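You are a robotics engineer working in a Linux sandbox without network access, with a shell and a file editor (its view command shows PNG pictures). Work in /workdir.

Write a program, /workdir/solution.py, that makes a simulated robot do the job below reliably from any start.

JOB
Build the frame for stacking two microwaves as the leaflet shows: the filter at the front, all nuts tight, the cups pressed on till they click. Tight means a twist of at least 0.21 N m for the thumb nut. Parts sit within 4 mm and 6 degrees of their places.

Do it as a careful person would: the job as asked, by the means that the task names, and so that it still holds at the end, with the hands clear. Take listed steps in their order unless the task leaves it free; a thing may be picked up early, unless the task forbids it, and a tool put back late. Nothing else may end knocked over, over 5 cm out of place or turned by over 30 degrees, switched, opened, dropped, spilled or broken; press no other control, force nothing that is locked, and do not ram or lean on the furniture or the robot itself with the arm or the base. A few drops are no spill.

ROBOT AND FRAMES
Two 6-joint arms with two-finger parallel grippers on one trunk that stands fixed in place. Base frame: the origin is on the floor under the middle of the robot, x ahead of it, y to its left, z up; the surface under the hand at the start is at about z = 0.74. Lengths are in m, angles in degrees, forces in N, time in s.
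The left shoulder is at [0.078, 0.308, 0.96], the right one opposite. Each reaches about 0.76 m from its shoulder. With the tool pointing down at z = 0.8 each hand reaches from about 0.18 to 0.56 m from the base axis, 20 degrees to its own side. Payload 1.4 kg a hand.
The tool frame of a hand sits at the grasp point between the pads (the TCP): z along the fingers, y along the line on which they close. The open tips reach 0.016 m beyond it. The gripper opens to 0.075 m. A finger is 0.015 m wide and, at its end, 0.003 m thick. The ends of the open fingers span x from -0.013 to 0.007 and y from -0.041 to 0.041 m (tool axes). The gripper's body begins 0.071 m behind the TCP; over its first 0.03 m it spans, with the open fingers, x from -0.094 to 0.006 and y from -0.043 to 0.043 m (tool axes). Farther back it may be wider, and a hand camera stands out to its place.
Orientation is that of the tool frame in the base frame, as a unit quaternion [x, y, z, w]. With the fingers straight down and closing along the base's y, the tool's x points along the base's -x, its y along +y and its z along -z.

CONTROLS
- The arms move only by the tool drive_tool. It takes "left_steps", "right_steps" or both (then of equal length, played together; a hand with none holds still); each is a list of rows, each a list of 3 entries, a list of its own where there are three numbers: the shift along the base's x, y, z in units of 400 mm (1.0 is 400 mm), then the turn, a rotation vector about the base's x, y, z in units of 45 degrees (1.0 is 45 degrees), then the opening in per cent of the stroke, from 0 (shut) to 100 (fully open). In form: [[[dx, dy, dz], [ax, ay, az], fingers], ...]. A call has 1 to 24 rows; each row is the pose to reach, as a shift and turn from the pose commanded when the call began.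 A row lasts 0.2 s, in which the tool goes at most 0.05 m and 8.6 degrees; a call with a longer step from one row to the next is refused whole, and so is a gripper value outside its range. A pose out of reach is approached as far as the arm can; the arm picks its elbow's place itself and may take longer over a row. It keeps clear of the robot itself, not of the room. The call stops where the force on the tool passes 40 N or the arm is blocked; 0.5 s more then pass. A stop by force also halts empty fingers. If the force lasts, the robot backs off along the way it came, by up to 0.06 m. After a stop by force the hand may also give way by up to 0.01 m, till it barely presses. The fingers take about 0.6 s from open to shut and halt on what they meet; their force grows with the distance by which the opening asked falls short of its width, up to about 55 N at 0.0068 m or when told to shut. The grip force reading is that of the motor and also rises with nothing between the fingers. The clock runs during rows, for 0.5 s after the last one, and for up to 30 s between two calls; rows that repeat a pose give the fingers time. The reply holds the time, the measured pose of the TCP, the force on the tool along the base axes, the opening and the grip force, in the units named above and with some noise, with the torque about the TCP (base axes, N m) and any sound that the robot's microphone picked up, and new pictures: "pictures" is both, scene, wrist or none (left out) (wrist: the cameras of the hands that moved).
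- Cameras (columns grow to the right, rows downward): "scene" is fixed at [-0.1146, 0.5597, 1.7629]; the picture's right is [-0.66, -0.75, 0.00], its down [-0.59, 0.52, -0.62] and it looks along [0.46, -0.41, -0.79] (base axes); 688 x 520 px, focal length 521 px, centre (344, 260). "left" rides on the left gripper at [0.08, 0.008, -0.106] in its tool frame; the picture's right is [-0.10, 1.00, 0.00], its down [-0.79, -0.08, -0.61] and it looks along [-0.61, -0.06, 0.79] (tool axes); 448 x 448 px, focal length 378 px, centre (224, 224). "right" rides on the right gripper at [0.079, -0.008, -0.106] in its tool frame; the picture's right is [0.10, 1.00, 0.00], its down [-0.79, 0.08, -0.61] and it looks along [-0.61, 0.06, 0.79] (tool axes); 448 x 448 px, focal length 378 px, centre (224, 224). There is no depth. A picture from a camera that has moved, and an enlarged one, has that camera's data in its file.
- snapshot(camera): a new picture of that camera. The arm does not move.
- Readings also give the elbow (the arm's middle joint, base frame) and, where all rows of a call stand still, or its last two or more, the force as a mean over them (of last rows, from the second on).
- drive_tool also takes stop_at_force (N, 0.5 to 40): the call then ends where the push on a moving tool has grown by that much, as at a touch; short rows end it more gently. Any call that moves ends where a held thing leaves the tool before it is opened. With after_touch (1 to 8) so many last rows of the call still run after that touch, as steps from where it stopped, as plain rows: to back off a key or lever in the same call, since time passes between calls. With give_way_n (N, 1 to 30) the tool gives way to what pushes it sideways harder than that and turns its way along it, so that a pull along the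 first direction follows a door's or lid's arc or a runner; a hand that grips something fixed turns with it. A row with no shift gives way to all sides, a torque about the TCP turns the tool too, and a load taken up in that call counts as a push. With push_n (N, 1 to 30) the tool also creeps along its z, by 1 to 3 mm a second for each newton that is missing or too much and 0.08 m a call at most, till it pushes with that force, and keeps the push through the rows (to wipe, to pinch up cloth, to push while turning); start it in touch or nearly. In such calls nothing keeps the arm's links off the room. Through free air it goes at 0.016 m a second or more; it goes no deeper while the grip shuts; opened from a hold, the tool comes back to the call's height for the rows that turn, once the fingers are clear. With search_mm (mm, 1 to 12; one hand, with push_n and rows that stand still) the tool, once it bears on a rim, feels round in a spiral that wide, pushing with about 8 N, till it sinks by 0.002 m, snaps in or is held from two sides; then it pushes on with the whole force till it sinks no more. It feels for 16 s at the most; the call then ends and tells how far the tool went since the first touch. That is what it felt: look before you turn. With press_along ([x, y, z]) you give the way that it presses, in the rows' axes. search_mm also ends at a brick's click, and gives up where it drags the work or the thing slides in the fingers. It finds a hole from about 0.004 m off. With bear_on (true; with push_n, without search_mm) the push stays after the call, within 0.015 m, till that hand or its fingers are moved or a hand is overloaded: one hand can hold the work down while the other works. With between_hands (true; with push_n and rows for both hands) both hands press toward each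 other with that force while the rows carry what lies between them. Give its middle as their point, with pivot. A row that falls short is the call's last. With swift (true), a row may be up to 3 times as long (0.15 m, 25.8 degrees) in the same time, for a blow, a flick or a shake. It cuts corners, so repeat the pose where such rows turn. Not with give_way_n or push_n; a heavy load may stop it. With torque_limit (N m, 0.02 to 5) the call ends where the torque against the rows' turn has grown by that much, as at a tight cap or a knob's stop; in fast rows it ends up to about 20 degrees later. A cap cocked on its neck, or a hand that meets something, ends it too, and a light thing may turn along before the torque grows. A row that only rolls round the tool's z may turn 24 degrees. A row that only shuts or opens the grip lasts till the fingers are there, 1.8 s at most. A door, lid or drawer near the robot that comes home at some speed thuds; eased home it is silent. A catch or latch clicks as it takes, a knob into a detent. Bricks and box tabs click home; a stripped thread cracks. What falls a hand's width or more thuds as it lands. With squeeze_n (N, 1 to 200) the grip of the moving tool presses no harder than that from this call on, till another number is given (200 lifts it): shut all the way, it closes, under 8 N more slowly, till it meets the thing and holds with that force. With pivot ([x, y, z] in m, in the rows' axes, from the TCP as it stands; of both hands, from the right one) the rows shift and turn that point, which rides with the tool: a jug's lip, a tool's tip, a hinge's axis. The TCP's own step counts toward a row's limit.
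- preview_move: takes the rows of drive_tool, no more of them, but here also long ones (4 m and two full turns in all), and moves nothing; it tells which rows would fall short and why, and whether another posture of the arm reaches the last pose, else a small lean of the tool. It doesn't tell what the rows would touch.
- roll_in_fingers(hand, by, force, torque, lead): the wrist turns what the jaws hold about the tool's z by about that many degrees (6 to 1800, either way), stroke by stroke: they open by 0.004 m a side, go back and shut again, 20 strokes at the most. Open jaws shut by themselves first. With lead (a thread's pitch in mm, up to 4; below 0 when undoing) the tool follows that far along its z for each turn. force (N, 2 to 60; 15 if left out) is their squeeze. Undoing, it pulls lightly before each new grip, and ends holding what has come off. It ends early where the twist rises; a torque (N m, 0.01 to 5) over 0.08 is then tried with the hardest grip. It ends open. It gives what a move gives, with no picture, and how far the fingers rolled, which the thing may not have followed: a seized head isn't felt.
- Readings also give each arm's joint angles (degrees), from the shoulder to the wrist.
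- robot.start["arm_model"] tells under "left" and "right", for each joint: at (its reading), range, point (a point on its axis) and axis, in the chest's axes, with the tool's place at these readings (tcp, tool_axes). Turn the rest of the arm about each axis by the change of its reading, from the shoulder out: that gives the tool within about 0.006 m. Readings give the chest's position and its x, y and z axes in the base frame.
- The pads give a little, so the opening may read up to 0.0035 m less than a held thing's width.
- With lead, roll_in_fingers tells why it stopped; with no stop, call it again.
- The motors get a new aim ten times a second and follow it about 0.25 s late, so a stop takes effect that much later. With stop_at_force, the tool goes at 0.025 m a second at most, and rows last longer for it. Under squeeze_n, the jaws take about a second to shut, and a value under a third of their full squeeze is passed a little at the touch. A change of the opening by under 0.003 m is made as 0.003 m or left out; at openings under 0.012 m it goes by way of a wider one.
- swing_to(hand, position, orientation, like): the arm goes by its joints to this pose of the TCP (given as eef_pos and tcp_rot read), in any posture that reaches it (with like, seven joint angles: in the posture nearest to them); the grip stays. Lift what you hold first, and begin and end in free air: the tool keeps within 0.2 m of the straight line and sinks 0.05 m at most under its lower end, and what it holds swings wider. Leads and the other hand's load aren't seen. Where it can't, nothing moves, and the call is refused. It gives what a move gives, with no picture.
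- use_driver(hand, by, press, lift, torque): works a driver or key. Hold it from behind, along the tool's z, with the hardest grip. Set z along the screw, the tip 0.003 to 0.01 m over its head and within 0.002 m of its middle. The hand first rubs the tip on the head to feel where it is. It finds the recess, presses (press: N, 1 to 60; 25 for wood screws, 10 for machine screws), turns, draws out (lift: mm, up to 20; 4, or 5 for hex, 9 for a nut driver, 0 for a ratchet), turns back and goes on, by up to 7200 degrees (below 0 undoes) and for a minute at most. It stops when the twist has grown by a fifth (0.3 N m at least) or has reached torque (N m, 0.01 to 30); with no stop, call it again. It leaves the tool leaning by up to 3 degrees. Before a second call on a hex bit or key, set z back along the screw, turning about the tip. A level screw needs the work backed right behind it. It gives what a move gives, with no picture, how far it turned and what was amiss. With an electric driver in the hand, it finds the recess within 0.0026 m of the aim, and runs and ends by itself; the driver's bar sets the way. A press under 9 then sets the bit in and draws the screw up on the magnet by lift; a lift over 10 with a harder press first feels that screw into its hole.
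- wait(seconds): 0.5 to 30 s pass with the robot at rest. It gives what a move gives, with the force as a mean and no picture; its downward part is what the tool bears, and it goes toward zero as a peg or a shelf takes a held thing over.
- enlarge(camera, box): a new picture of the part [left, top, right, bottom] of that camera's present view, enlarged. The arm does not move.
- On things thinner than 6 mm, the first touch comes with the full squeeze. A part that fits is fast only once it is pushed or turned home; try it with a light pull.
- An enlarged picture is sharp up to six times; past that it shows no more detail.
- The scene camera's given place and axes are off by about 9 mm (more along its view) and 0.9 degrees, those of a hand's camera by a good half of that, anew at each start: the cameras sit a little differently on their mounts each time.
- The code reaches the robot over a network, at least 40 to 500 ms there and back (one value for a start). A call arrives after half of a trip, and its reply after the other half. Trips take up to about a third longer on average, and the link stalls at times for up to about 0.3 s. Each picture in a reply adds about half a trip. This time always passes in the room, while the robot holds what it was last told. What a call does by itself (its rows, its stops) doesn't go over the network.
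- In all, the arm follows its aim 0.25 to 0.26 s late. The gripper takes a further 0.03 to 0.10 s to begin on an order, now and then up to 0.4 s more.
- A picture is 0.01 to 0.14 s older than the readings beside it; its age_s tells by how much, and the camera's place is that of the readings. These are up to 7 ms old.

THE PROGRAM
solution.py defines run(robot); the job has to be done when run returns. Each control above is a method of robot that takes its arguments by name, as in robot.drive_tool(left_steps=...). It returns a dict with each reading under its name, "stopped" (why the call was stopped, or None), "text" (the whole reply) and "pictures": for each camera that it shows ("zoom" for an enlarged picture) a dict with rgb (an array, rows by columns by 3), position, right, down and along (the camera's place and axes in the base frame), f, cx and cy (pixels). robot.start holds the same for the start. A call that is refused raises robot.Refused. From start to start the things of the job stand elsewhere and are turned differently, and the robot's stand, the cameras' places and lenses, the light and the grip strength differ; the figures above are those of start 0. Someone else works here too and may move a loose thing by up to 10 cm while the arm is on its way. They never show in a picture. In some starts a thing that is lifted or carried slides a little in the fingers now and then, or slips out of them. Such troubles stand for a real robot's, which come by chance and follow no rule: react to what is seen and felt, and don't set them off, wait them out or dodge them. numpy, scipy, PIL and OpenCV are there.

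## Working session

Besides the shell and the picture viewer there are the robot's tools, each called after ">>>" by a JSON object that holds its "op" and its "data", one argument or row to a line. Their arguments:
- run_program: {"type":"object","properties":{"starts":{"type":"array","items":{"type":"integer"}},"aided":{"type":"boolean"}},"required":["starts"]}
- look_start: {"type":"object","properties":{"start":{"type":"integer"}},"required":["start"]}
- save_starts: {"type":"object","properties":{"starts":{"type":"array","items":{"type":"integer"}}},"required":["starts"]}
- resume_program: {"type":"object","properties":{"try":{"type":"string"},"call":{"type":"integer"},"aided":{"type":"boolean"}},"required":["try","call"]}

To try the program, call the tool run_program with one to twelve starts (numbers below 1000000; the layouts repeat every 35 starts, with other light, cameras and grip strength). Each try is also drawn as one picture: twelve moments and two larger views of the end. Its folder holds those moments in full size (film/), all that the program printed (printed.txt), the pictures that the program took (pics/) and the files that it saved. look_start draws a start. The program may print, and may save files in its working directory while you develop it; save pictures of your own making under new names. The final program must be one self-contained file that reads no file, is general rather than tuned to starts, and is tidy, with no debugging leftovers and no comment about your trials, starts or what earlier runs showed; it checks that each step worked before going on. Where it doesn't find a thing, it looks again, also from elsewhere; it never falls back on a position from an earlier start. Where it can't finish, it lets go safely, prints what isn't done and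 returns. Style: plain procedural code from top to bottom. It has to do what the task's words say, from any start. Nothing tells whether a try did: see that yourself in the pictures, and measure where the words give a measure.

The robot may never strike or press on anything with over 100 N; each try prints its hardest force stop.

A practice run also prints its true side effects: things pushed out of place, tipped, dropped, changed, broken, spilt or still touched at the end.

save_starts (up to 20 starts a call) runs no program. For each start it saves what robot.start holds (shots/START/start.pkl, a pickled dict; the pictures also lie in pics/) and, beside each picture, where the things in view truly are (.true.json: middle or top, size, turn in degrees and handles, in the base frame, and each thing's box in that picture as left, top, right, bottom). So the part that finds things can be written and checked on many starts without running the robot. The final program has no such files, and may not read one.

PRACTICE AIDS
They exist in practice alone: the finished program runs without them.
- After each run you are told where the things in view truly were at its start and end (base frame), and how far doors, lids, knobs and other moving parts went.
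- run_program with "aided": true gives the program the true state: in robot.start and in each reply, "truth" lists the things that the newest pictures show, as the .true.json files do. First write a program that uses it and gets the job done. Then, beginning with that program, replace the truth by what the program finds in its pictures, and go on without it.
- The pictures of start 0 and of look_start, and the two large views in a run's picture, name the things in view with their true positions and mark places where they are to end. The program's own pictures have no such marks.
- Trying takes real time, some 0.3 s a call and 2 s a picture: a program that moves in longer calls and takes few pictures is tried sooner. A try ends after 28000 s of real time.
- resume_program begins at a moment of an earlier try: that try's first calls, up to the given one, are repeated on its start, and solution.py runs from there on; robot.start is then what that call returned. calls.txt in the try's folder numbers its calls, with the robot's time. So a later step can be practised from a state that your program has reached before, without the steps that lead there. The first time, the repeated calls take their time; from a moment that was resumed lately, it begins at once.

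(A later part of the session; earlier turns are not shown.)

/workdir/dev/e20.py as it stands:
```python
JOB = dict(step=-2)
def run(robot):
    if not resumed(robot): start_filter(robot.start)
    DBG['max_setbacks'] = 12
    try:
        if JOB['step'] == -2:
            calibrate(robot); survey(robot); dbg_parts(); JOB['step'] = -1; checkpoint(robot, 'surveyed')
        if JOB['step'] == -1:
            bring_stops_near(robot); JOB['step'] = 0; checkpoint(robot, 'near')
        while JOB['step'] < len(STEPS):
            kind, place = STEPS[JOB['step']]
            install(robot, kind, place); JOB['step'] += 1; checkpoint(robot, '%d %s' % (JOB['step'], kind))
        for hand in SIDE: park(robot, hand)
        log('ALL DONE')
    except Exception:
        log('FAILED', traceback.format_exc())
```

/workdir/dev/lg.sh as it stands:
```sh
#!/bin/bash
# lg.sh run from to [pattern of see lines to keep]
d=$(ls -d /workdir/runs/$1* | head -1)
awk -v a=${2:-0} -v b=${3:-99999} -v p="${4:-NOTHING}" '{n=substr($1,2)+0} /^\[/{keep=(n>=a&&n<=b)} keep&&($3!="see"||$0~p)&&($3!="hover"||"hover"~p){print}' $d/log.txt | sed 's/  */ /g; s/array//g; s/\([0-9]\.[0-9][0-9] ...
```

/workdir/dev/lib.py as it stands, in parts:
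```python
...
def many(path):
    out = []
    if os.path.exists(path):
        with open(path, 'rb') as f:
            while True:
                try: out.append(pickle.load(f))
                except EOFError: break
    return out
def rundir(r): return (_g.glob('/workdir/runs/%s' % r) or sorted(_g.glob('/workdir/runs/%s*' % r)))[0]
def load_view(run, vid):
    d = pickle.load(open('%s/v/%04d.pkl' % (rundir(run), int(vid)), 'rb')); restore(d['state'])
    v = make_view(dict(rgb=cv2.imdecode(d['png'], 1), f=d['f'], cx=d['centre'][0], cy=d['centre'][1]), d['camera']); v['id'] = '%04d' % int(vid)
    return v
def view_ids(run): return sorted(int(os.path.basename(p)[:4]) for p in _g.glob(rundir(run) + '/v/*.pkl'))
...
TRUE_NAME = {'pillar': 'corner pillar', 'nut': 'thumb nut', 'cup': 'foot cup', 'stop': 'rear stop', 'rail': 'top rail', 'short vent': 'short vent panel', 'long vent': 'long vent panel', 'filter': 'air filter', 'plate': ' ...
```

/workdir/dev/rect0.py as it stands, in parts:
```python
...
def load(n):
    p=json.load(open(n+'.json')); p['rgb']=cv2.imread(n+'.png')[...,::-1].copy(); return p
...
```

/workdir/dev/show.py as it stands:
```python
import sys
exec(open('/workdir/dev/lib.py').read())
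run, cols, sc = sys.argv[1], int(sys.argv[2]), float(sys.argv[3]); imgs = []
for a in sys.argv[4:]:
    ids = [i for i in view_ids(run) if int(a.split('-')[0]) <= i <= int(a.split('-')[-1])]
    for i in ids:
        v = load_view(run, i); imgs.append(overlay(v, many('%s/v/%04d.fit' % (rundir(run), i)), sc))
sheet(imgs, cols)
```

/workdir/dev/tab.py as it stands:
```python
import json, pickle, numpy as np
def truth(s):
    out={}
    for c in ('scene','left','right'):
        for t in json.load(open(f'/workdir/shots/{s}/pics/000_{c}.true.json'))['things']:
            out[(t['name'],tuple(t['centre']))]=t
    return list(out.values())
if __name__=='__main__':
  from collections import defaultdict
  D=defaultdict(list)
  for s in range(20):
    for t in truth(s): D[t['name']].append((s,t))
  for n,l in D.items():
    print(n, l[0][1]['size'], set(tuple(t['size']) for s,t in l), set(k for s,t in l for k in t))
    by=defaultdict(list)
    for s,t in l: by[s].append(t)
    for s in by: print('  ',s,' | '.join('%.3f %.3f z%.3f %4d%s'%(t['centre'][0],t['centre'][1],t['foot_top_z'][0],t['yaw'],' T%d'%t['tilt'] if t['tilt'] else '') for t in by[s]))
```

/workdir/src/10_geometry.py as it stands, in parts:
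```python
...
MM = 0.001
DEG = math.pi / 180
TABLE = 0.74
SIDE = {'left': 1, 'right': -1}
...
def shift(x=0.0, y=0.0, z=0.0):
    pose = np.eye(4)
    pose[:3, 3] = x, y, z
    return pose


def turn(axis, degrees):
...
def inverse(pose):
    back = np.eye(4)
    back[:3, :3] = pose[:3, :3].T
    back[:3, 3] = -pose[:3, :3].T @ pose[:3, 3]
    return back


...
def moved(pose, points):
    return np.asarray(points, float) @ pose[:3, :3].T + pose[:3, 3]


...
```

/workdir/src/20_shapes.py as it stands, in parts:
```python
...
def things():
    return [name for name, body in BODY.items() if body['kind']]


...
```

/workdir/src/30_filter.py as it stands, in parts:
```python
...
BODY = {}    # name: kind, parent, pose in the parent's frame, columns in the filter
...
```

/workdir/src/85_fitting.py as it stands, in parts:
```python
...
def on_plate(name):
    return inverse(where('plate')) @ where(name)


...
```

View /workdir/m.png

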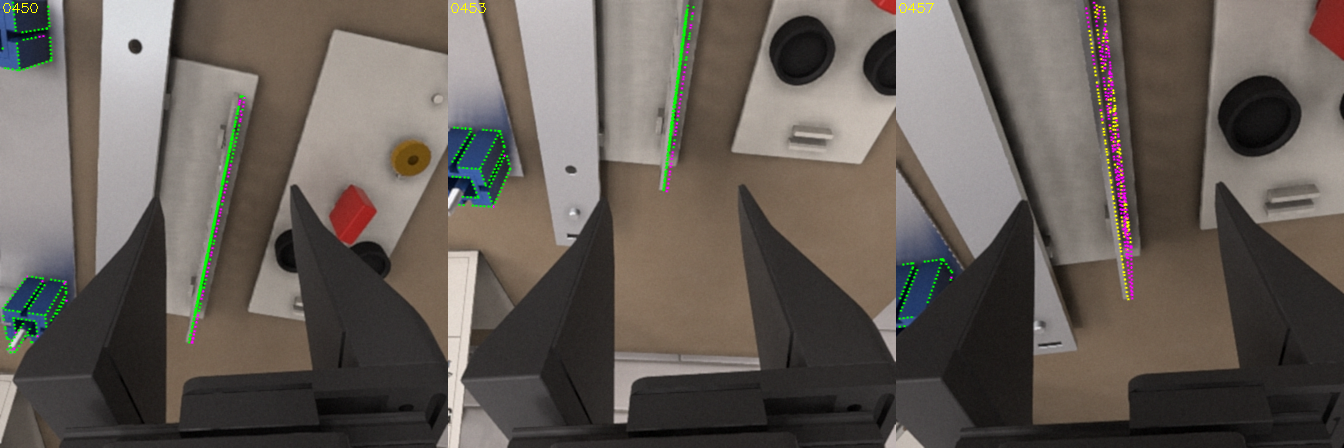

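```bash
cd /workdir && cat > dev/slips.py <<'EOF'
import sys
exec(open('/workdir/dev/lib.py').read())
for d in sorted(_g.glob('/workdir/runs/%s*' % sys.argv[1])):
    C = many(d + '/calls.pkl'); held = {}; picks = 0
    for c in C:
        for h, A in c['arms'].items():
            if A['held'] and h not in held: held[h] = prev; picks += 1
            if not A['held']: held.pop(h, None)
            if 'held thing left' in c['text'] and '(%s hand' % h in c['text']:
                p = held.get(h, prev); ids = [i for i in view_ids(os.path.basename(d)) if i > c['n']][:3]; T = []
                for i in ids:
                    tr = pickle.load(open('%s/v/%04d.pkl' % (d, i), 'rb')).get('truth') or []
                    tr = tr['things'] if isinstance(tr, dict) else tr
                    T += [(t['centre'], t['tilt']) for t in tr if A['held'] and t['name'] == TRUE_NAME[A['held'].rsplit(' ', 1)[0]] and np.linalg.norm((np.array(t['centre']) - A['read'][:3, 3])[:2]) < .15]
                print(d[-11:], c['n'], 'pick', picks, A['held'], 'dt %.1f' % (c['t'] - p['t']), 'from', (p['arms'][h]['read'][:3, 3] / MM).round(), 'by', ((A['read'] - p['arms'][h]['read'])[:3, 3] / MM).round(), T[-1:])
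        prev = c
    print(d[-11:], 'picks', picks)
EOF
python3 dev/slips.py 034; bash dev/lg.sh 034_start3 109 114; bash dev/lg.sh 034_start3 325 337 | tail -4; bash dev/lg.sh 034_start8 205 320 | grep -v FOLLOW | cut -c1-110 | head -24
```

```text
/034_start0 271 pick 3 pillar 1 dt 1.4 from [ 280. -377.  780.] by [ 3.  0. 53.] [([0.282, -0.383, 0.765], 0)]
/034_start0 picks 6
034_start12 258 pick 2 pillar 3 dt 2.9 from [316. 785. 781.] by [ 3.  1. 96.] [([0.283, 0.699, 0.76], 90)]
034_start12 picks 4
034_start16 picks 8
/034_start2 picks 3
/034_start3 picks 3
/034_start4 picks 3
/034_start7 199 pick 3 pillar 2 dt 2.6 from [ 467. -566.  777.] by [ 1.  1. 66.] [([0.464, -0.559, 0.765], 0)]
/034_start7 282 pick 6 long vent 1 dt 1.7 from [635.  82. 799.] by [ 9.  2. 72.] [([0.65, 0.081, 0.772], 0)]
/034_start7 picks 9
/034_start8 195 pick 3 pillar 1 dt 2.3 from [ 347. -548.  777.] by [ 2. -0. 67.] [([0.337, -0.56, 0.765], 0)]
/034_start8 picks 4
[110 154s] long rail 0.82 [0.44 0.42 0.76]
[110 154s] long short vent 0.39 [0.44 0.50 0.76]
[110 154s] long rail 0.76 [ 0.46 -0.20 0.76]
[110 154s] long short vent 0.18 [ 0.47 -0.27 0.77]
[110 154s] long long vent 0.32 [0.67 0.14 0.77]
[110 154s] long filter 0.37 [0.22 0.09 0.77]
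[110 154s] PARTS [4, 4, 4, 2] cup 1 [464, -355, 755] T0; cup 2 [476, -422, 754] T0; cup 3 [475, 577, 755] T0; cup 4 [457, 661, 754] T1; filter 1 [224,
[111 160s] CHECKPOINT surveyed real 141
[111 160s] grasp stop 2 2 3.3 ('left', 'steep 47', 35, ([ 9., 0., 15.]), ([-35., 55., 80., -1., 98., 6.]))
[111 160s] grasp stop 1 2 inf None
[111 160s] grasp stop 1 216 inf None
[111 160s] SETBACK a stop is out of reach
[111 160s] grasp stop 1 2 inf None
[111 160s] grasp stop 1 216 inf None
[111 160s] SETBACK a stop is out of reach
[111 160s] grasp stop 1 2 inf None
[111 160s] grasp stop 1 216 inf None
[111 160s] SETBACK a stop is out of reach
[111 160s] grasp stop 1 2 inf None
[111 160s] grasp stop 1 216 inf None
[111 160s] SETBACK a stop is out of reach
[111 160s] grasp stop 1 2 inf None
[111 160s] grasp stop 1 216 inf None
[111 160s] SETBACK a stop is out of reach
[112 175s] CHECKPOINT near real 169
[112 175s] grasp pillar 3 8 1.2 ('left', 'steep 23', 40, ([-0., 0., 13.]), ([-60., 23., 128., 22., 69., -72.]))
 File "solution.py", line 1624, in pick
 raise Setback('a %s is out of reach' % kind)
<run_path>.Setback: a pillar is out of reach

[205 333s] SETBACK a pillar is not where it was
[211 342s] grasp pillar 1 8 1.5 ('right', 'steep 30', 40, ([ 0., 0., 15.]), ([-48., 30., 118., 17., 65., -58.]
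[214 348s] grasp pillar 1 8 1.3 ('right', 'steep 30', 40, ([ 0., -0., 15.]), ([-49., 30., 118., 17., 65., -58.
[217 355s] closed pillar 1 40.0 of 40.0 27.4 (2.02 0.62 0.51 | -0.18 0.40 -0.13)
[218 358s] lifted [-3.82 3.16 -8.56] [-2.42 1.73 -2.98] [ 0.3 0.3 -1.9]
[227 370s] at [[-2.9, -1.8, 14.6]] [-3.1 -1. -0.6]
[233 386s] at [[-0.3, -0.4, 7.7]] [-0.1 -0.6 2.9]
[237 390s] at [[-3.0, -0.6, 16.0]] [ 1.4 0.4 -1.1]
[244 410s] at [[1.1, -0.0, 9.7]] [-0.4 0.3 3.4]
[248 413s] at [[-1.8, -2.2, 15.3]] [ 2.5 1.1 -0.1]
[255 433s] at [[-0.2, 1.8, 10.1]] [-1.1 0. 4.7]
[259 436s] at [[-3.4, -2.9, 12.5]] [3.9 1. 0. ]
[266 456s] at [[2.4, -0.5, 10.6]] [-0.7 -0.2 3.3]
[270 460s] at [[-1.3, -0.2, 17.3]] [-0.6 -0.1 0.1]
[273 468s] at [[0.5, -0.6, 8.3]] [-0.3 0.5 3. ]
[277 471s] at [[-2.0, -0.5, 17.3]] [ 3.5 0.5 -1. ]
[282 485s] at [[-0.2, 0.2, 8.1]] [-0.2 0.6 3.3]
[286 489s] at [[-0.6, -0.7, 19.1]] [-0.4 0.2 0.1]
[293 508s] at [[1.6, 1.3, 10.2]] [-1.2 -0.2 3.3]
[297 512s] at [[-3.5, -2.1, 15.3]] [ 0. -0.2 0.6]
[301 523s] at [[0.3, -1.7, 8.8]] [-1.4 0.5 4. ]
[305 526s] at [[-1.8, 0.8, 18.6]] [-0.6 -0.3 -0.8]
[307 531s] at [[-0.1, 0.7, 7.8]] [-0.6 -0.6 3.9]
[311 535s] at [[-0.7, 0.9, 18.5]] [-1.8 -0.6 1.1]
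```

```bash
cd /workdir && cat > dev/tru.py <<'EOF'
import sys
exec(open('/workdir/dev/lib.py').read())
# tru.py run from to kind : estimate (after nothing fused) against truth, both in the plate's frame
run, a, b, kind = sys.argv[1], int(sys.argv[2]), int(sys.argv[3]), sys.argv[4]
for i in view_ids(run):
    if a <= i <= b:
        v = load_view(run, i); tr = pickle.load(open('%s/v/%04d.pkl' % (rundir(run), i), 'rb')).get('truth') or []
        tr = tr['things'] if isinstance(tr, dict) else tr
        P = [t for t in tr if t['name'] == 'stacking plate']
        if P: TP = shift(*P[0]['centre'][:2], TABLE) @ turn(2, (P[0]['yaw'] + 45) % 90 - 45)
        for n in things():
            if n.startswith(kind) and (BODY[n]['parent'] in SIDE or n == kind) and 'TP' in globals():
                e = on_plate(n); c = [t for t in tr if t['name'] == TRUE_NAME[BODY[n]['kind']]]
                if not c: continue
                t = min(c, key=lambda t: np.linalg.norm(moved(inverse(TP), t['centre']) - e[:3, 3]))
                print(i, v['camera'][0], n, 'est', (e[:3, 3] / MM).round(1), 'yaw %.0f tilt %.0f' % (math.atan2(e[1, 0], e[0, 0]) / DEG, math.acos(abs(e[2, 2])) / DEG), 'true', (moved(inverse(TP), t['centre']) / MM).round(1), t['yaw'] - (P[0]['yaw'] + 45) % 90 + 45 if P else t['yaw'], t['tilt'])
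EOF
python3 dev/tru.py 034_start8 218 365 pillar | awk 'NR<5||NR>10'; bash dev/lg.sh 034_start8 218 237 "pillar 1|plate|hover" | cut -c1-120; python3 dev/show.py 034_start8 3 1 220-227
```

```text
220 r pillar 1 est [-149.  -606.8  120. ] yaw 101 tilt 1 true [-150.6 -606.5  119. ] -169.0 0
223 r pillar 1 est [ 129.8 -227.1  124.4] yaw 90 tilt 0 true [ 130.1 -227.3  124. ] -180.0 0
227 r pillar 1 est [ 127.3 -231.8   43.3] yaw 90 tilt 1 true [ 127.  -232.3   42. ] -180.0 1
237 r pillar 1 est [ 127.4 -230.6   44.4] yaw 90 tilt 1 true [ 127.  -230.3   44. ] -180.0 1
305 r pillar 1 est [ 128.3 -228.9   46.5] yaw 90 tilt 0 true [ 128.  -229.3   47. ] -180.0 1
311 r pillar 1 est [ 129.3 -229.3   46.4] yaw 90 tilt 0 true [ 129.  -229.3   46. ] -180.0 0
319 r pillar 1 est [ 128.2 -232.   120. ] yaw 90 tilt 0 true [ 128.9 -233.3  119. ] -180.0 1
323 r pillar 1 est [ 125.4 -230.7   44.2] yaw 90 tilt 1 true [ 125.  -231.2   44. ] -180.0 1
330 r pillar 1 est [ 130.  -230.3   47.9] yaw 90 tilt 0 true [ 129.  -230.3   48. ] -180.0 0
338 r pillar 1 est [ 128.  -229.8   46.1] yaw 90 tilt 0 true [ 128.  -230.3   46. ] -180.0 1
344 r pillar 1 est [ 127.6 -230.6   44. ] yaw 90 tilt 0 true [ 127.  -230.3   44. ] -180.0 1
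351 r pillar 1 est [ 127.5 -230.2   43.2] yaw 90 tilt 0 true [ 127.  -230.3   43. ] -180.0 1
[218 358s] lifted [-3.82 3.16 -8.56] [-2.42 1.73 -2.98] [ 0.3 0.3 -1.9]
[220 359s] see 0220 right plate OK sup 0.85 n 20 sur 2.6 (-0.93 -0.05 -3.79 | -0.30 0.17 0.00) 
[220 359s] see 0220 right pillar 1 OK sup 0.99 n 219 sur 0.3 (-0.10 -0.44 0.08 | -0.02 -0.14 -0.07) rank 0
[223 364s] FOLLOW 0.65 0.71 n 48 (0.28 -0.22 -0.23 | -0.05 -0.00 0.04)
[223 364s] FOLLOW 0.65 0.76 n 46 (1.71 -0.63 -0.30 | -0.08 -0.00 0.23)
[223 364s] see 0223 right plate OK sup 0.71 n 48 sur 1.0 (0.07 -0.21 -0.24 | -0.09 -0.03 0.01) 
[223 364s] see 0223 right pillar 1 OK sup 0.99 n 218 sur 0.6 (-0.03 -0.05 -0.11 | 0.22 0.01 -0.12) rank 0
[227 370s] see 0227 right plate OK sup 0.96 n 28 sur 1.6 (0.16 0.12 0.64 | -0.01 -0.08 0.00) 
[227 370s] see 0227 right pillar 1 OK sup 0.98 n 210 sur 0.5 (0.00 -0.05 0.02 | -0.24 -0.07 0.01) rank 0
[227 370s] at [[-2.9, -1.8, 14.6]] [-3.1 -1. -0.6]
[227 370s] hover [[-2.9, -1.9, 3.6]] 0.42
[228 373s] hover [[-0.1, -1.3, 5.3]] 0.41
[229 376s] hover [[0.5, -1.2, 0.3]] 0.12
[230 379s] hover [[0.7, -1.2, 0.6]] 0.14
[231 382s] hover [[0.4, -1.1, -0.2]] 0.06
[232 385s] hover [[0.3, -0.7, -0.5]] 0.06
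[233 386s] at [[-0.3, -0.4, 7.7]] [-0.1 -0.6 2.9]
[237 390s] see 0237 right plate OK sup 0.96 n 26 sur 1.1 (0.25 -0.05 0.31 | 0.00 -0.04 -0.00) 
[237 390s] see 0237 right pillar 1 OK sup 0.98 n 210 sur 0.3 (-0.02 -0.02 -0.03 | 0.02 -0.01 -0.06) rank 0
[237 390s] at [[-3.0, -0.6, 16.0]] [ 1.4 0.4 -1.1]
[237 390s] hover [[-3.0, -0.7, 5.0]] 0.69
```

View /workdir/m.png

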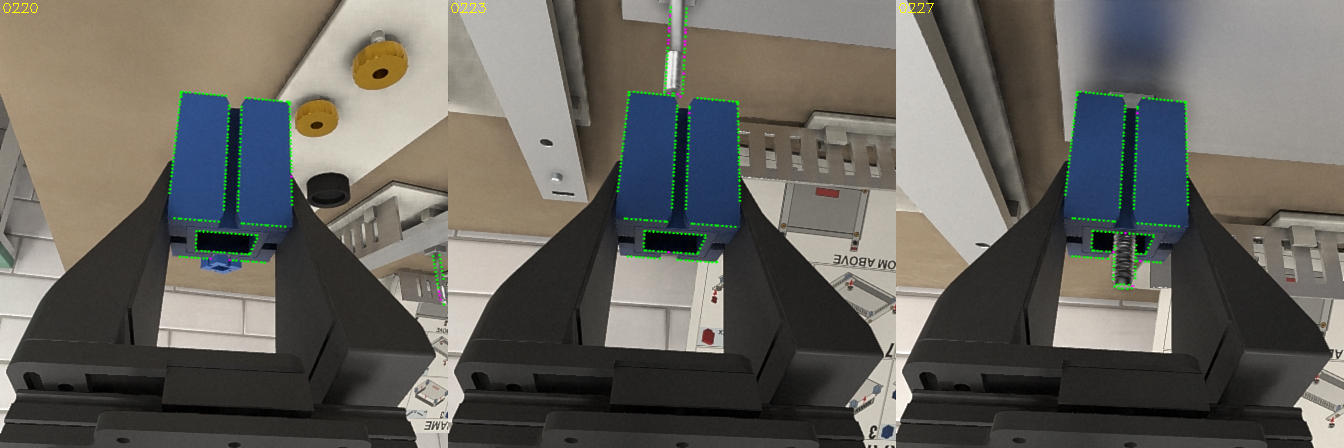

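```bash
cd /workdir; ls; wc -l src/* dev/e20.py; cat src/10_geometry.py
```

```text
dev
m.png
m2.png
pics
runs
shots
solution.py
src
start0
   159 src/10_geometry.py
   188 src/20_shapes.py
   190 src/30_filter.py
   260 src/40_vision.py
   185 src/45_discover.py
   287 src/50_motion.py
   136 src/60_survey.py
   113 src/70_grasps.py
   227 src/80_handling.py
   193 src/85_fitting.py
    90 src/87_nuts.py
    37 src/88_cups.py
    84 src/90_job.py
    16 dev/e20.py
  2165 total
"""Builds the stacking frame for two microwaves with two soft arms.

One Kalman filter holds the errors of both arms and cameras and the pose of
every part. Edge models of the parts, fitted to the pictures, feed it.
Lengths are in metres, joint angles in degrees, poses are 4 x 4 matrices.
"""
import math

import cv2
import numpy as np
from scipy.ndimage import gaussian_filter1d
from scipy.spatial import ConvexHull
from scipy.spatial.transform import Rotation

MM = 0.001
DEG = math.pi / 180
TABLE = 0.74
SIDE = {'left': 1, 'right': -1}
OTHER = {'left': 'right', 'right': 'left'}
RANDOM = np.random.default_rng(1)


# ---------------------------------------------------------------- poses

def shift(x=0.0, y=0.0, z=0.0):
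    pose = np.eye(4)
    pose[:3, 3] = x, y, z
    return pose


def turn(axis, degrees):
    i, j = (axis + 1) % 3, (axis + 2) % 3
    pose = np.eye(4)
    pose[i, i] = pose[j, j] = math.cos(degrees * DEG)
    pose[j, i] = math.sin(degrees * DEG)
    pose[i, j] = -pose[j, i]
    return pose


def twist(six):
    """The pose that a shift and a rotation vector stand for."""
    pose = shift(*six[:3])
    pose[:3, :3] = cv2.Rodrigues(np.array(six[3:], float))[0]
    return pose


def untwist(pose):
    return np.r_[pose[:3, 3], Rotation.from_matrix(pose[:3, :3]).as_rotvec()]


def inverse(pose):
    back = np.eye(4)
    back[:3, :3] = pose[:3, :3].T
    back[:3, 3] = -pose[:3, :3].T @ pose[:3, 3]
    return back


def adjoint(pose):
    """Carries a small twist from a pose's own axes into its parent's."""
    out = np.zeros((6, 6))
    out[:3, :3] = out[3:, 3:] = pose[:3, :3]
    out[:3, 3:] = np.cross(pose[:3, 3], pose[:3, :3].T).T
    return out


def moved(pose, points):
    return np.asarray(points, float) @ pose[:3, :3].T + pose[:3, 3]


def between(a, b, share):
    step = untwist(inverse(a) @ b)
    return a @ twist(step * share)


def angle_between(a, b):
    cosine = (np.sum(a[:3, :3] * b[:3, :3]) - 1) / 2
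    return math.acos(min(1.0, max(-1.0, cosine))) / DEG


def spread(x, y, z, about_x, about_y, about_z):
    """A covariance from deviations in millimetres and degrees."""
    return np.diag(np.array([x * MM, y * MM, z * MM,
                             about_x * DEG, about_y * DEG, about_z * DEG]) ** 2)


DOWN = turn(1, 180)


def pointing(yaw=0.0, tilt=0.0, side=0.0):
    """The tool turned by yaw, its fingers tilted forward and sideways from straight down."""
    return turn(2, yaw) @ turn(0, side) @ turn(1, -tilt) @ DOWN


# ---------------------------------------------------------------- arm kinematics

LOW = np.array([-148.0, -88, 19, -88, 2, -118])
HIGH = np.array([173.0, 118, 175, 88, 178, 118])
USABLE_LOW = LOW + (0, 0, 16, 0, 0, 0)  # the elbow does not really straighten as far as it reads
JOINT_AXIS = (2, 1, 1, 1, 0, 2)
FLANGE = shift(-0.044, 0, -0.1663) @ DOWN


def arm_frames(hand, q):
    """The frame behind each of the six joints, then the tool's."""
    s = SIDE[hand]
    frames = [shift(0.06, 0.3 * s, 0.96) @ turn(2, -s * q[0])]
    frames.append(frames[-1] @ shift(0.02) @ turn(1, q[1]))
    frames.append(frames[-1] @ shift(z=0.264) @ turn(1, q[2] - 90))
    frames.append(frames[-1] @ shift(0.245, 0, 0.06) @ turn(1, q[3] - 90))
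    frames.append(frames[-1] @ shift(z=-0.074) @ turn(0, s * (q[4] - 90)))
    frames.append(frames[-1] @ turn(2, s * q[5]))
    frames.append(frames[-1] @ FLANGE)
    return np.array(frames)


def joint_twists(hand, frames):
    """One column for each joint: the twist about the origin for a radian of it."""
    s = SIDE[hand]
    axes = frames[range(6), :3, JOINT_AXIS] * np.array([-s, 1, 1, 1, s, s])[:, None]
    return np.c_[np.cross(frames[:6, :3, 3], axes), axes].T


def arm_joints(hand, tool):
    """The joint angles for a tool pose, or None out of reach."""
    s = SIDE[hand]
    wrist = tool[:3, 3] - 0.044 * tool[:3, 0] - 0.1663 * tool[:3, 2] - [0.06, 0.3 * s, 0.96]
    swing = math.atan2(wrist[1], wrist[0]) / DEG
    local = turn(2, -swing) @ tool
    pitch = math.atan2(local[0, 2], -local[2, 2])
    side = math.asin(min(1.0, max(-1.0, local[1, 2]))) / DEG
    out = math.hypot(wrist[0], wrist[1]) - 0.02 - 0.074 * math.sin(pitch)
    up = wrist[2] + 0.074 * math.cos(pitch)
    upper, fore = 0.264, math.hypot(0.245, 0.06)
    cosine = (out ** 2 + up ** 2 - upper ** 2 - fore ** 2) / (2 * upper * fore)
    if abs(cosine) > 1:
        return None
    bend = math.acos(cosine)
    shoulder = math.atan2(out, up) - math.atan2(fore * math.sin(bend), upper + fore * cosine)
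    elbow = bend + math.atan2(0.06, 0.245)
    rest = turn(0, -side) @ turn(1, pitch / DEG) @ local @ DOWN
    return np.array([-s * swing, shoulder / DEG, elbow / DEG, 180 - (pitch + shoulder + elbow) / DEG,
                     90 + s * side, s * math.atan2(rest[1, 0], rest[0, 0]) / DEG])


def weight_torques(hand, q, load=None):
    """What the arm's weight, and a load (mass, place in the tool frame), do to each joint."""
    frames = arm_frames(hand, q)
    at = frames[:, :3, 3]
    masses = [(1, 1.3, (at[1] + at[2]) / 2), (2, 0.9, (at[2] + at[3]) / 2),
              (3, 0.45, (at[3] + at[4]) / 2), (4, 0.35, at[4]),
              (5, 0.8, moved(frames[6], (-0.044, 0, -0.1)))]
    if load:
        masses.append((5, load[0], moved(frames[6], load[1])))
    wrenches = np.zeros((6, 6))
    for last, mass, place in masses:
        wrenches[:last + 1] += 9.81 * mass * np.array([0, 0, -1, -place[1], place[0], 0])
    return np.sum(wrenches * joint_twists(hand, frames).T, axis=1)
```

```bash
cd /workdir; cat src/20_shapes.py src/30_filter.py
```

```text
# ---------------------------------------------------------------- shapes, in millimetres

def block(x, y, z):
    return np.array([(a, b, c) for a in x for b in y for c in z], float)


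def ring(x, y, z, radius, count=48):
    angles = np.linspace(0, 2 * math.pi, count + 1)
    return np.c_[x + radius * np.cos(angles), y + radius * np.sin(angles), np.full(count + 1, z)]


def drum(x, y, z, radius):
    return np.vstack([ring(x, y, end, radius, 12)[:-1] for end in z])


def outline(corners):
    return [np.array([a, b], float) for a, b in zip(corners, list(corners[1:]) + [corners[0]])]


def rectangle(x, y, z):
    return outline([(x[0], y[0], z), (x[1], y[0], z), (x[1], y[1], z), (x[0], y[1], z)])


def uprights(corners, z):
    return [np.array([(x, y, z[0]), (x, y, z[1])], float) for x, y in corners]


def block_edges(x, y, z):
    return rectangle(x, y, z[0]) + rectangle(x, y, z[1]) + uprights([(a, b) for a in x for b in y], z)


def hull_planes(points):
    """Rows (normal, offset) that are negative inside the points' hull, in metres."""
    return np.unique(np.round(ConvexHull(np.asarray(points) * MM).equations, 6), axis=0)


def filling(corners, step):
    """Balls (x, y, z, radius) that roughly fill the box round some corners, in metres."""
    low, high = corners.min(axis=0), corners.max(axis=0)
    radius = min((high - low).min() / 2, step / 2)
    axes = [np.linspace(a + radius, b - radius, int(math.ceil((b - a - 2 * radius) / step)) + 1)
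            for a, b in zip(low, high)]
    return np.array([(*centre, radius) for centre in block(*axes)]) * MM


def shape(solids, edges=(), rounds=(), mass=0.0):
    """Convex solids for hiding and touching, sampled edges, and upright cylinders for their outlines."""
    points, tangents, groups = [np.zeros((0, 3))], [np.zeros((0, 3))], []
    for group, line in enumerate(edges):
        for a, b in zip(line[:-1], line[1:]):
            length = np.linalg.norm(b - a)
            count = int(math.ceil(length / (0.7 if length < 60 else 1.5)))
            points.append(a + (b - a) * (np.arange(count)[:, None] + 0.5) / count)
            tangents.append(np.tile((b - a) / length, (count, 1)))
            groups += [group] * count
    corners = np.vstack(solids)
    return dict(points=np.vstack(points) * MM, tangents=np.vstack(tangents), groups=np.array(groups, int),
                rounds=np.array(rounds, float) * MM, solids=[hull_planes(solid) for solid in solids],
                corners=corners * MM, size=np.ptp(corners, axis=0).max() * MM, mass=mass,
                balls=np.vstack([filling(solid, 12) for solid in solids]))


STUDS = [(x, y) for x in (-130, 130) for y in (-230, 230)]


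def plate_shape():
    solids = [block((-160, 160), (-260, 260), (0, 3))]
    edges = rectangle((-159.7, 159.7), (-259.7, 259.7), 2.7) + rectangle((-110, -70), (-70, 70), 3.4)
    for x, y in STUDS:
        boss = (x - 9.5, x + 9.5), (y - 9.5, y + 9.5), (3, 11)
        solids += [block(*boss), drum(x, y, (3, 83), 4)]
        edges += [ring(x, y, 82.8, 3.45, 16)]
    return shape(solids, edges, [(x, y, 14, 81, 3.9) for x, y in STUDS])


def pillar_shape():
    edges = []
    for quarter in range(4):
        face = []
        for z in (-25, 25):
            face += [np.array(pair, float) for pair in (
                [(20, -20, z), (20, -3.3, z)], [(20, 3.3, z), (20, 20, z)], [(10.55, -10.55, z), (10.55, 10.55, z)])]
        face += uprights([(20, 20)], (-25, 25)) + uprights([(20, -2.25), (20, 2.25)], (-21, 21))
        edges += [moved(turn(2, 90 * quarter), line) for line in face]
    return shape([block((-20, 20), (-20, 20), (-25, 25))], edges, mass=0.05)


def panel_shape(length, mass, slots=()):
    sides = (-length / 2, length / 2), (-1.5, 1.5), (-24, 24)
    edges = block_edges(*sides)
    for x in slots:
        for y in sides[1]:
            edges += outline([(x - 4, y, -14.75), (x + 4, y, -14.75), (x + 4, y, 14.75), (x - 4, y, 14.75)])
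    return shape([block(*sides)], edges, mass=mass)


def rail_shape():
    sides = (-205, 232.5), (-22.5, 22.5), (-5, 5)
    edges = block_edges(*sides) + rectangle((213.25, 220.25), (-10.75, 10.75), 5)
    edges += [ring(x, 0, 5, 4.95, 24) for x in (-130, 130)] + [ring(x, 0, 12, 4.0, 24) for x in (-180, 180)]
    return shape([block(*sides)] + [drum(x, 0, (5, 12), 4.5) for x in (-180, 180)], edges, mass=0.45)


def nut_shape():
    edges = [ring(0, 0, 7.25, 14), ring(0, 0, 7.25, 4.35), ring(0, 0, -2.75, 14.2), ring(0, 0, -7.25, 8),
             ring(0, 0, -7.25, 4.35)]
    return shape([drum(0, 0, (-2.75, 7.25), 14.3), drum(0, 0, (-7.25, -2.75), 8)], edges,
                 [(0, 0, -2.5, 7, 14.4)], mass=0.02)


def cup_shape():
    edges = [ring(0, 0, -9, 20), ring(0, 0, 9, 20), ring(0, 0, 9, 17.45)]
    return shape([drum(0, 0, (-9, 9), 20)], edges, [(0, 0, -9, 9, 20)], mass=0.02)


def stop_shape():
    body, tongue = ((-7, 7), (-18, 18), (-15.5, 24.5)), ((-2.75, 2.75), (-9.5, 9.5), (-24.5, -15.5))
    rounded = (-6.6, 6.6), (-17.6, 17.6), (-15.1, 24.1)
    return shape([block(*rounded), block(*tongue)], block_edges(*rounded) + block_edges(*tongue), mass=0.02)


SHAPE = {
    'plate': plate_shape(), 'pillar': pillar_shape(), 'rail': rail_shape(), 'filter': panel_shape(430, 0.07),
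    'short vent': panel_shape(230, 0.15, range(-80, 81, 20)), 'long vent': panel_shape(430, 0.28, range(-180, 181, 20)),
    'nut': nut_shape(), 'cup': cup_shape(), 'stop': stop_shape(),
}

# A finger's cross-sections in the tool frame: z, x from, x to, thickness.
FINGER = np.array([(16, -7, 5, 3), (0, -20, 5, 6), (-22, -40, 4, 11), (-38, -60, 3, 19), (-57, -97, 2, 27)], float)
FINGER_SOLIDS = {s: [hull_planes(np.vstack([block((a, b), (0, s * thick), (z,)) for z, a, b, thick in FINGER[i:i + 2]]))
                     for i in range(len(FINGER) - 1)] for s in (1, -1)}
TOOL_BLOCKS = [block((-97, 2), (-46, 46), (-85, -57)), block((-75, -13), (-31, 31), (-200, -85)),
               block((-142, -75), (-31, 31), (-215, -140)), block((70, 101), (-20, 20), (-135, -106)),
               block((-15, 75), (-16, 16), (-160, -128))]
LINK_BLOCKS = {1: block((-40, 40), (-45, 45), (-35, 300)), 2: block((-35, 280), (-42, 42), (-30, 98)),
               3: block((-35, 35), (-35, 35), (-100, 30))}
ROBOT_BLOCKS = [block((-400, 158), (-440, 440), (845, 895)), block((-60, 60), (-80, 80), (895, 1400))] + [
    block((10, 110), (y - 50, y + 50), (895, 1000)) for y in (-300, 300)]


def finger_balls():
    balls = []
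    for z in (14.5, 10, 5, 0, -6, -13, -21, -30, -40, -50):
        a, b, thick = (np.interp(-z, -FINGER[:, 0], FINGER[:, i]) for i in (1, 2, 3))
        for x in np.linspace(a + thick / 2, b - thick / 2, int((b - a) / max(thick, 5)) + 1):
            balls.append((x, thick / 2, z, thick / 2))
    return np.array(balls) * MM


FINGER_BALLS = finger_balls()
TOOL_BALLS = np.vstack([filling(corners, 26) for corners in TOOL_BLOCKS]) + (0, 0, 0, 0.004)
LINK_BALLS = {link: filling(corners, 80) for link, corners in LINK_BLOCKS.items()}
TOOL_SOLIDS = [hull_planes(corners) for corners in TOOL_BLOCKS]
LINK_SOLIDS = {link: hull_planes(corners) for link, corners in LINK_BLOCKS.items()}
ROBOT_SOLIDS = [hull_planes(corners) for corners in ROBOT_BLOCKS]
TABLE_SOLID = hull_planes(block((100, 1200), (-1000, 1000), (600, 740)))
LEAFLET_SOLID = hull_planes(np.vstack([block((290, 500), (-330, 330), (0,)), block((400, 500), (-330, 330), (320,))]))


def placed(planes, pose, grow=0.0):
    planes = planes @ inverse(pose)
    planes[:, 3] -= grow
    return planes


def arm_solids(hand, grow=0.0):
    frames = true_frames(hand, true_joints(hand))
    solids = [placed(planes, frames[link], grow) for link, planes in LINK_SOLIDS.items()]
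    solids += [placed(planes, frames[6], grow) for planes in TOOL_SOLIDS]
    for s, pieces in FINGER_SOLIDS.items():
        solids += [placed(planes, frames[6] @ shift(y=s * ARM[hand]['opening'] / 2), grow) for planes in pieces]
    return solids


def body_solids(name, grow=0.0):
    pose = where(name)
    return [placed(planes, pose, grow) for planes in SHAPE[BODY[name]['kind']]['solids']]


def things():
    return [name for name, body in BODY.items() if body['kind']]


def bundle(solids):
    """All planes in one array, with the row at which each solid begins."""
    return np.vstack(solids), np.cumsum([0] + [len(planes) for planes in solids[:-1]])


# ---------------------------------------------------------------- the filter

SIZE = 248
BODY = {}    # name: kind, parent, pose in the parent's frame, columns in the filter
ARM = {}     # hand: readings, command, error terms, what it holds
FILTER = {}  # covariance, free columns
ARM_TERMS = np.r_[[0.0] * 6, 0.045, 0.1, 0.3, 0.9, 0.16, -0.1, 0.56, [0.0] * 6]
ARM_TERMS_SPREAD = np.r_[[2.5] * 6, 0.03, 0.06, 0.25, 0.4, 0.08, 0.08, 0.15, [0.04] * 6]
POSTURE = ('q', 'rounding', 'swung')
WANDER = np.array([0.03, 0.03, 0.04, 0.05, 0.05, 0.07])


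def put_body(name, kind, parent, pose, cov):
    """Enters a body, or enters it anew, knowing nothing of it but this."""
    columns = BODY[name]['columns'] if name in BODY else FILTER['free'].pop()
    BODY[name] = dict(kind=kind, parent=parent, pose=pose, columns=columns)
    FILTER['cov'][columns] = FILTER['cov'][:, columns] = 0
    FILTER['cov'][columns, columns] = cov


def forget(name):
    FILTER['free'].append(BODY.pop(name)['columns'])


def loosen(name, cov):
    columns = BODY[name]['columns']
    FILTER['cov'][columns, columns] += cov


def weight_of(hand):
    held = ARM[hand]['held']
    return held and (SHAPE[BODY[held]['kind']]['mass'] * ARM[hand]['share'], BODY[held]['pose'][:3, 3])


def error_terms(hand, q):
    """How zero offsets, flex, backlash, the shortfall of a stretched arm and wander add to the joint readings."""
    torques, each = weight_torques(hand, q, weight_of(hand)), np.eye(6)
    backlash = np.c_[each[3] * math.tanh(torques[3] / 0.3), each[0] * ARM[hand]['swung']]
    shortfall = np.array([0, -0.488, 1, -0.512, 0, 0]) / math.tan(np.clip(q[2] - 13.8, 17, 90) * DEG) ** 2
    return np.c_[each, np.diag(torques)[:, 1:5], backlash, shortfall, each]


def joint_errors(hand, q):
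    return error_terms(hand, q) @ ARM[hand]['terms']


def true_joints(hand):
    return ARM[hand]['q'] + joint_errors(hand, ARM[hand]['q'])


def true_frames(hand, q):
    return BODY[hand + ' base']['pose'] @ arm_frames(hand, q)


def locate(name):
    """A body's or hand's pose in the room, and its twist's derivative by the filter's state."""
    if name is None:
        return np.eye(4), np.zeros((6, SIZE))
    if name in SIDE:
        arm = ARM[name]
        terms = error_terms(name, arm['q'])
        frames = true_frames(name, arm['q'] + terms @ arm['terms'])
        slope = locate(name + ' base')[1]
        slope[:, arm['columns']] = joint_twists(name, frames) @ terms * DEG
        return frames[6] @ arm['rounding'], slope
    pose, slope = locate(BODY[name]['parent'])
    pose = pose @ BODY[name]['pose']
    slope[:, BODY[name]['columns']] = adjoint(pose)
    return pose, slope


def where(name):
    if name is None or name in SIDE:
        return locate(name)[0]
    return where(BODY[name]['parent']) @ BODY[name]['pose']


def relative(name, frame):
    """A body's pose in another's frame, with the derivative of its twist in its own axes."""
    pose, slope = locate(name)
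    base, base_slope = locate(frame)
    return inverse(base) @ pose, adjoint(inverse(pose)) @ (slope - base_slope)


def doubt(name, frame):
    slope = relative(name, frame)[1]
    return slope @ FILTER['cov'] @ slope.T


def correct(change):
    for body in BODY.values():
        body['pose'] = body['pose'] @ twist(change[body['columns']])
    for arm in ARM.values():
        arm['terms'] = arm['terms'] + change[arm['columns']]


def fuse(name, frame, measured, information, pull=0.0):
    """Takes in a measured pose of one body in another's frame."""
    pose, slope = relative(name, frame)
    cross = FILTER['cov'] @ slope.T
    gain = cross @ np.linalg.inv(np.eye(6) + 1.002 * information @ slope @ cross)
    cov = FILTER['cov'] - gain @ information @ cross.T
    FILTER['cov'] = (cov + cov.T) / 2
    correct(gain @ (pull + information @ untwist(inverse(pose) @ measured)))


def adjust(prior, sightings):
    """Solves for the state from a prior (covariance, poses, arm terms) and all plate sightings at once."""
    cov, poses, terms = prior
    now = {hand: {key: arm[key] for key in POSTURE} for hand, arm in ARM.items()}
    for _ in range(3):
        normal, gradient, back = np.zeros((SIZE, SIZE)), np.zeros(SIZE), np.zeros(SIZE)
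        for name, pose in poses.items():
            back[BODY[name]['columns']] = untwist(inverse(BODY[name]['pose']) @ pose)
        for hand, arm in ARM.items():
            back[arm['columns']] = terms[hand] - arm['terms']
        for hand, posture, fit in sightings:
            ARM[hand].update(posture)
            pose, slope = relative('plate', hand + ' camera')
            wander = slope[:, ARM[hand]['columns']][:, -6:] * WANDER
            slope[:, ARM[hand]['columns']][:, -6:] = 0
            blur = np.linalg.inv(np.eye(6) + fit['information'] @ wander @ wander.T)
            normal += slope.T @ blur @ fit['information'] @ slope
            gradient += slope.T @ blur @ (fit['pull'] + fit['information'] @ untwist(inverse(pose) @ fit['pose']))
        blend = np.linalg.inv(np.eye(SIZE) + cov @ normal)
        correct(blend @ (cov @ gradient + back))
    FILTER['cov'] = (blend @ cov + cov @ blend.T) / 2
    for hand, posture in now.items():
        ARM[hand].update(posture)


def assume(name, frame, pose, cov):
    """Takes in that a body has about this pose in another's frame."""
    fuse(name, frame, pose, np.linalg.inv(cov))


def attach(name, parent):
    """Lets a body ride with another from now on."""
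    pose, slope = relative(name, parent)
    step = np.eye(SIZE)
    step[BODY[name]['columns']] = slope
    FILTER['cov'] = step @ FILTER['cov'] @ step.T
    BODY[name].update(parent=parent, pose=pose)


def take_readings(reply):
    """Notes where the arms are; their wander is forgotten as the joints move on."""
    for hand, arm in ARM.items():
        q = np.array(reply[hand + '_joint angles'], float)[[0, 1, 3, 4, 5, 6]]
        read = shift(*reply[hand + '_eef_pos'])
        read[:3, :3] = Rotation.from_quat(reply[hand + '_tcp_rot']).as_matrix()
        travel = q - arm.get('q', q)
        keep = np.exp(-np.linalg.norm(travel) / 40 - 0.05 * (np.abs(travel).max() > 0.15))
        wander = slice(arm['columns'].stop - 6, arm['columns'].stop)
        FILTER['cov'][wander] *= keep
        FILTER['cov'][:, wander] *= keep
        FILTER['cov'][wander, wander] += np.diag(WANDER ** 2 * (1 - keep ** 2))
        arm['terms'][-6:] *= keep
        arm.update(q=q, read=read, rounding=inverse(arm_frames(hand, q)[6]) @ read,
                   swung=float(np.clip(arm['swung'] + travel[0] / 0.14, -1, 1)),
                   opening=reply[hand + '_opening'], squeeze=reply[hand + '_gripper_force'],
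                   force=np.array(reply[hand + '_contact_force'], float), twist=reply[hand + '_wrist_torque'][2])


def camera_pose(picture):
    pose = shift(*picture['position'])
    axes = np.array([picture['right'], picture['down'], picture['along']], float).T
    pose[:3, :3] = Rotation.from_matrix(axes).as_matrix()
    return pose


def start_filter(start):
    for table in (BODY, ARM, FILTER):
        table.clear()
    count = len(ARM_TERMS)
    FILTER.update(cov=np.zeros((SIZE, SIZE)), free=[slice(i - 6, i) for i in range(SIZE, 2 * count, -6)])
    for hand, columns in zip(SIDE, (slice(0, count), slice(count, 2 * count))):
        FILTER['cov'][columns, columns] = np.diag(ARM_TERMS_SPREAD ** 2)
        ARM[hand] = dict(columns=columns, terms=ARM_TERMS.copy(), held=None, share=1.0, swung=0.0, grip=100.0)
        foot = shift(0.06, 0.3 * SIDE[hand], 0.96)
        to_foot = adjoint(foot)
        put_body(hand + ' base', None, None, foot @ turn(1, -0.9) @ inverse(foot),
                 to_foot @ spread(3, 3, 5, 0.5, 0.4, 0.3) @ to_foot.T)
    take_readings(start)
    for hand, arm in ARM.items():
        mount = inverse(arm['read']) @ camera_pose(start['pictures'][hand])
        put_body(hand + ' camera', None, hand, mount, spread(3, 3, 7, 0.6, 0.6, 0.6))
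        arm.update(command=arm['read'], mount=mount, synced=False, lag=FRICTION.copy(), way=np.zeros(6))
```

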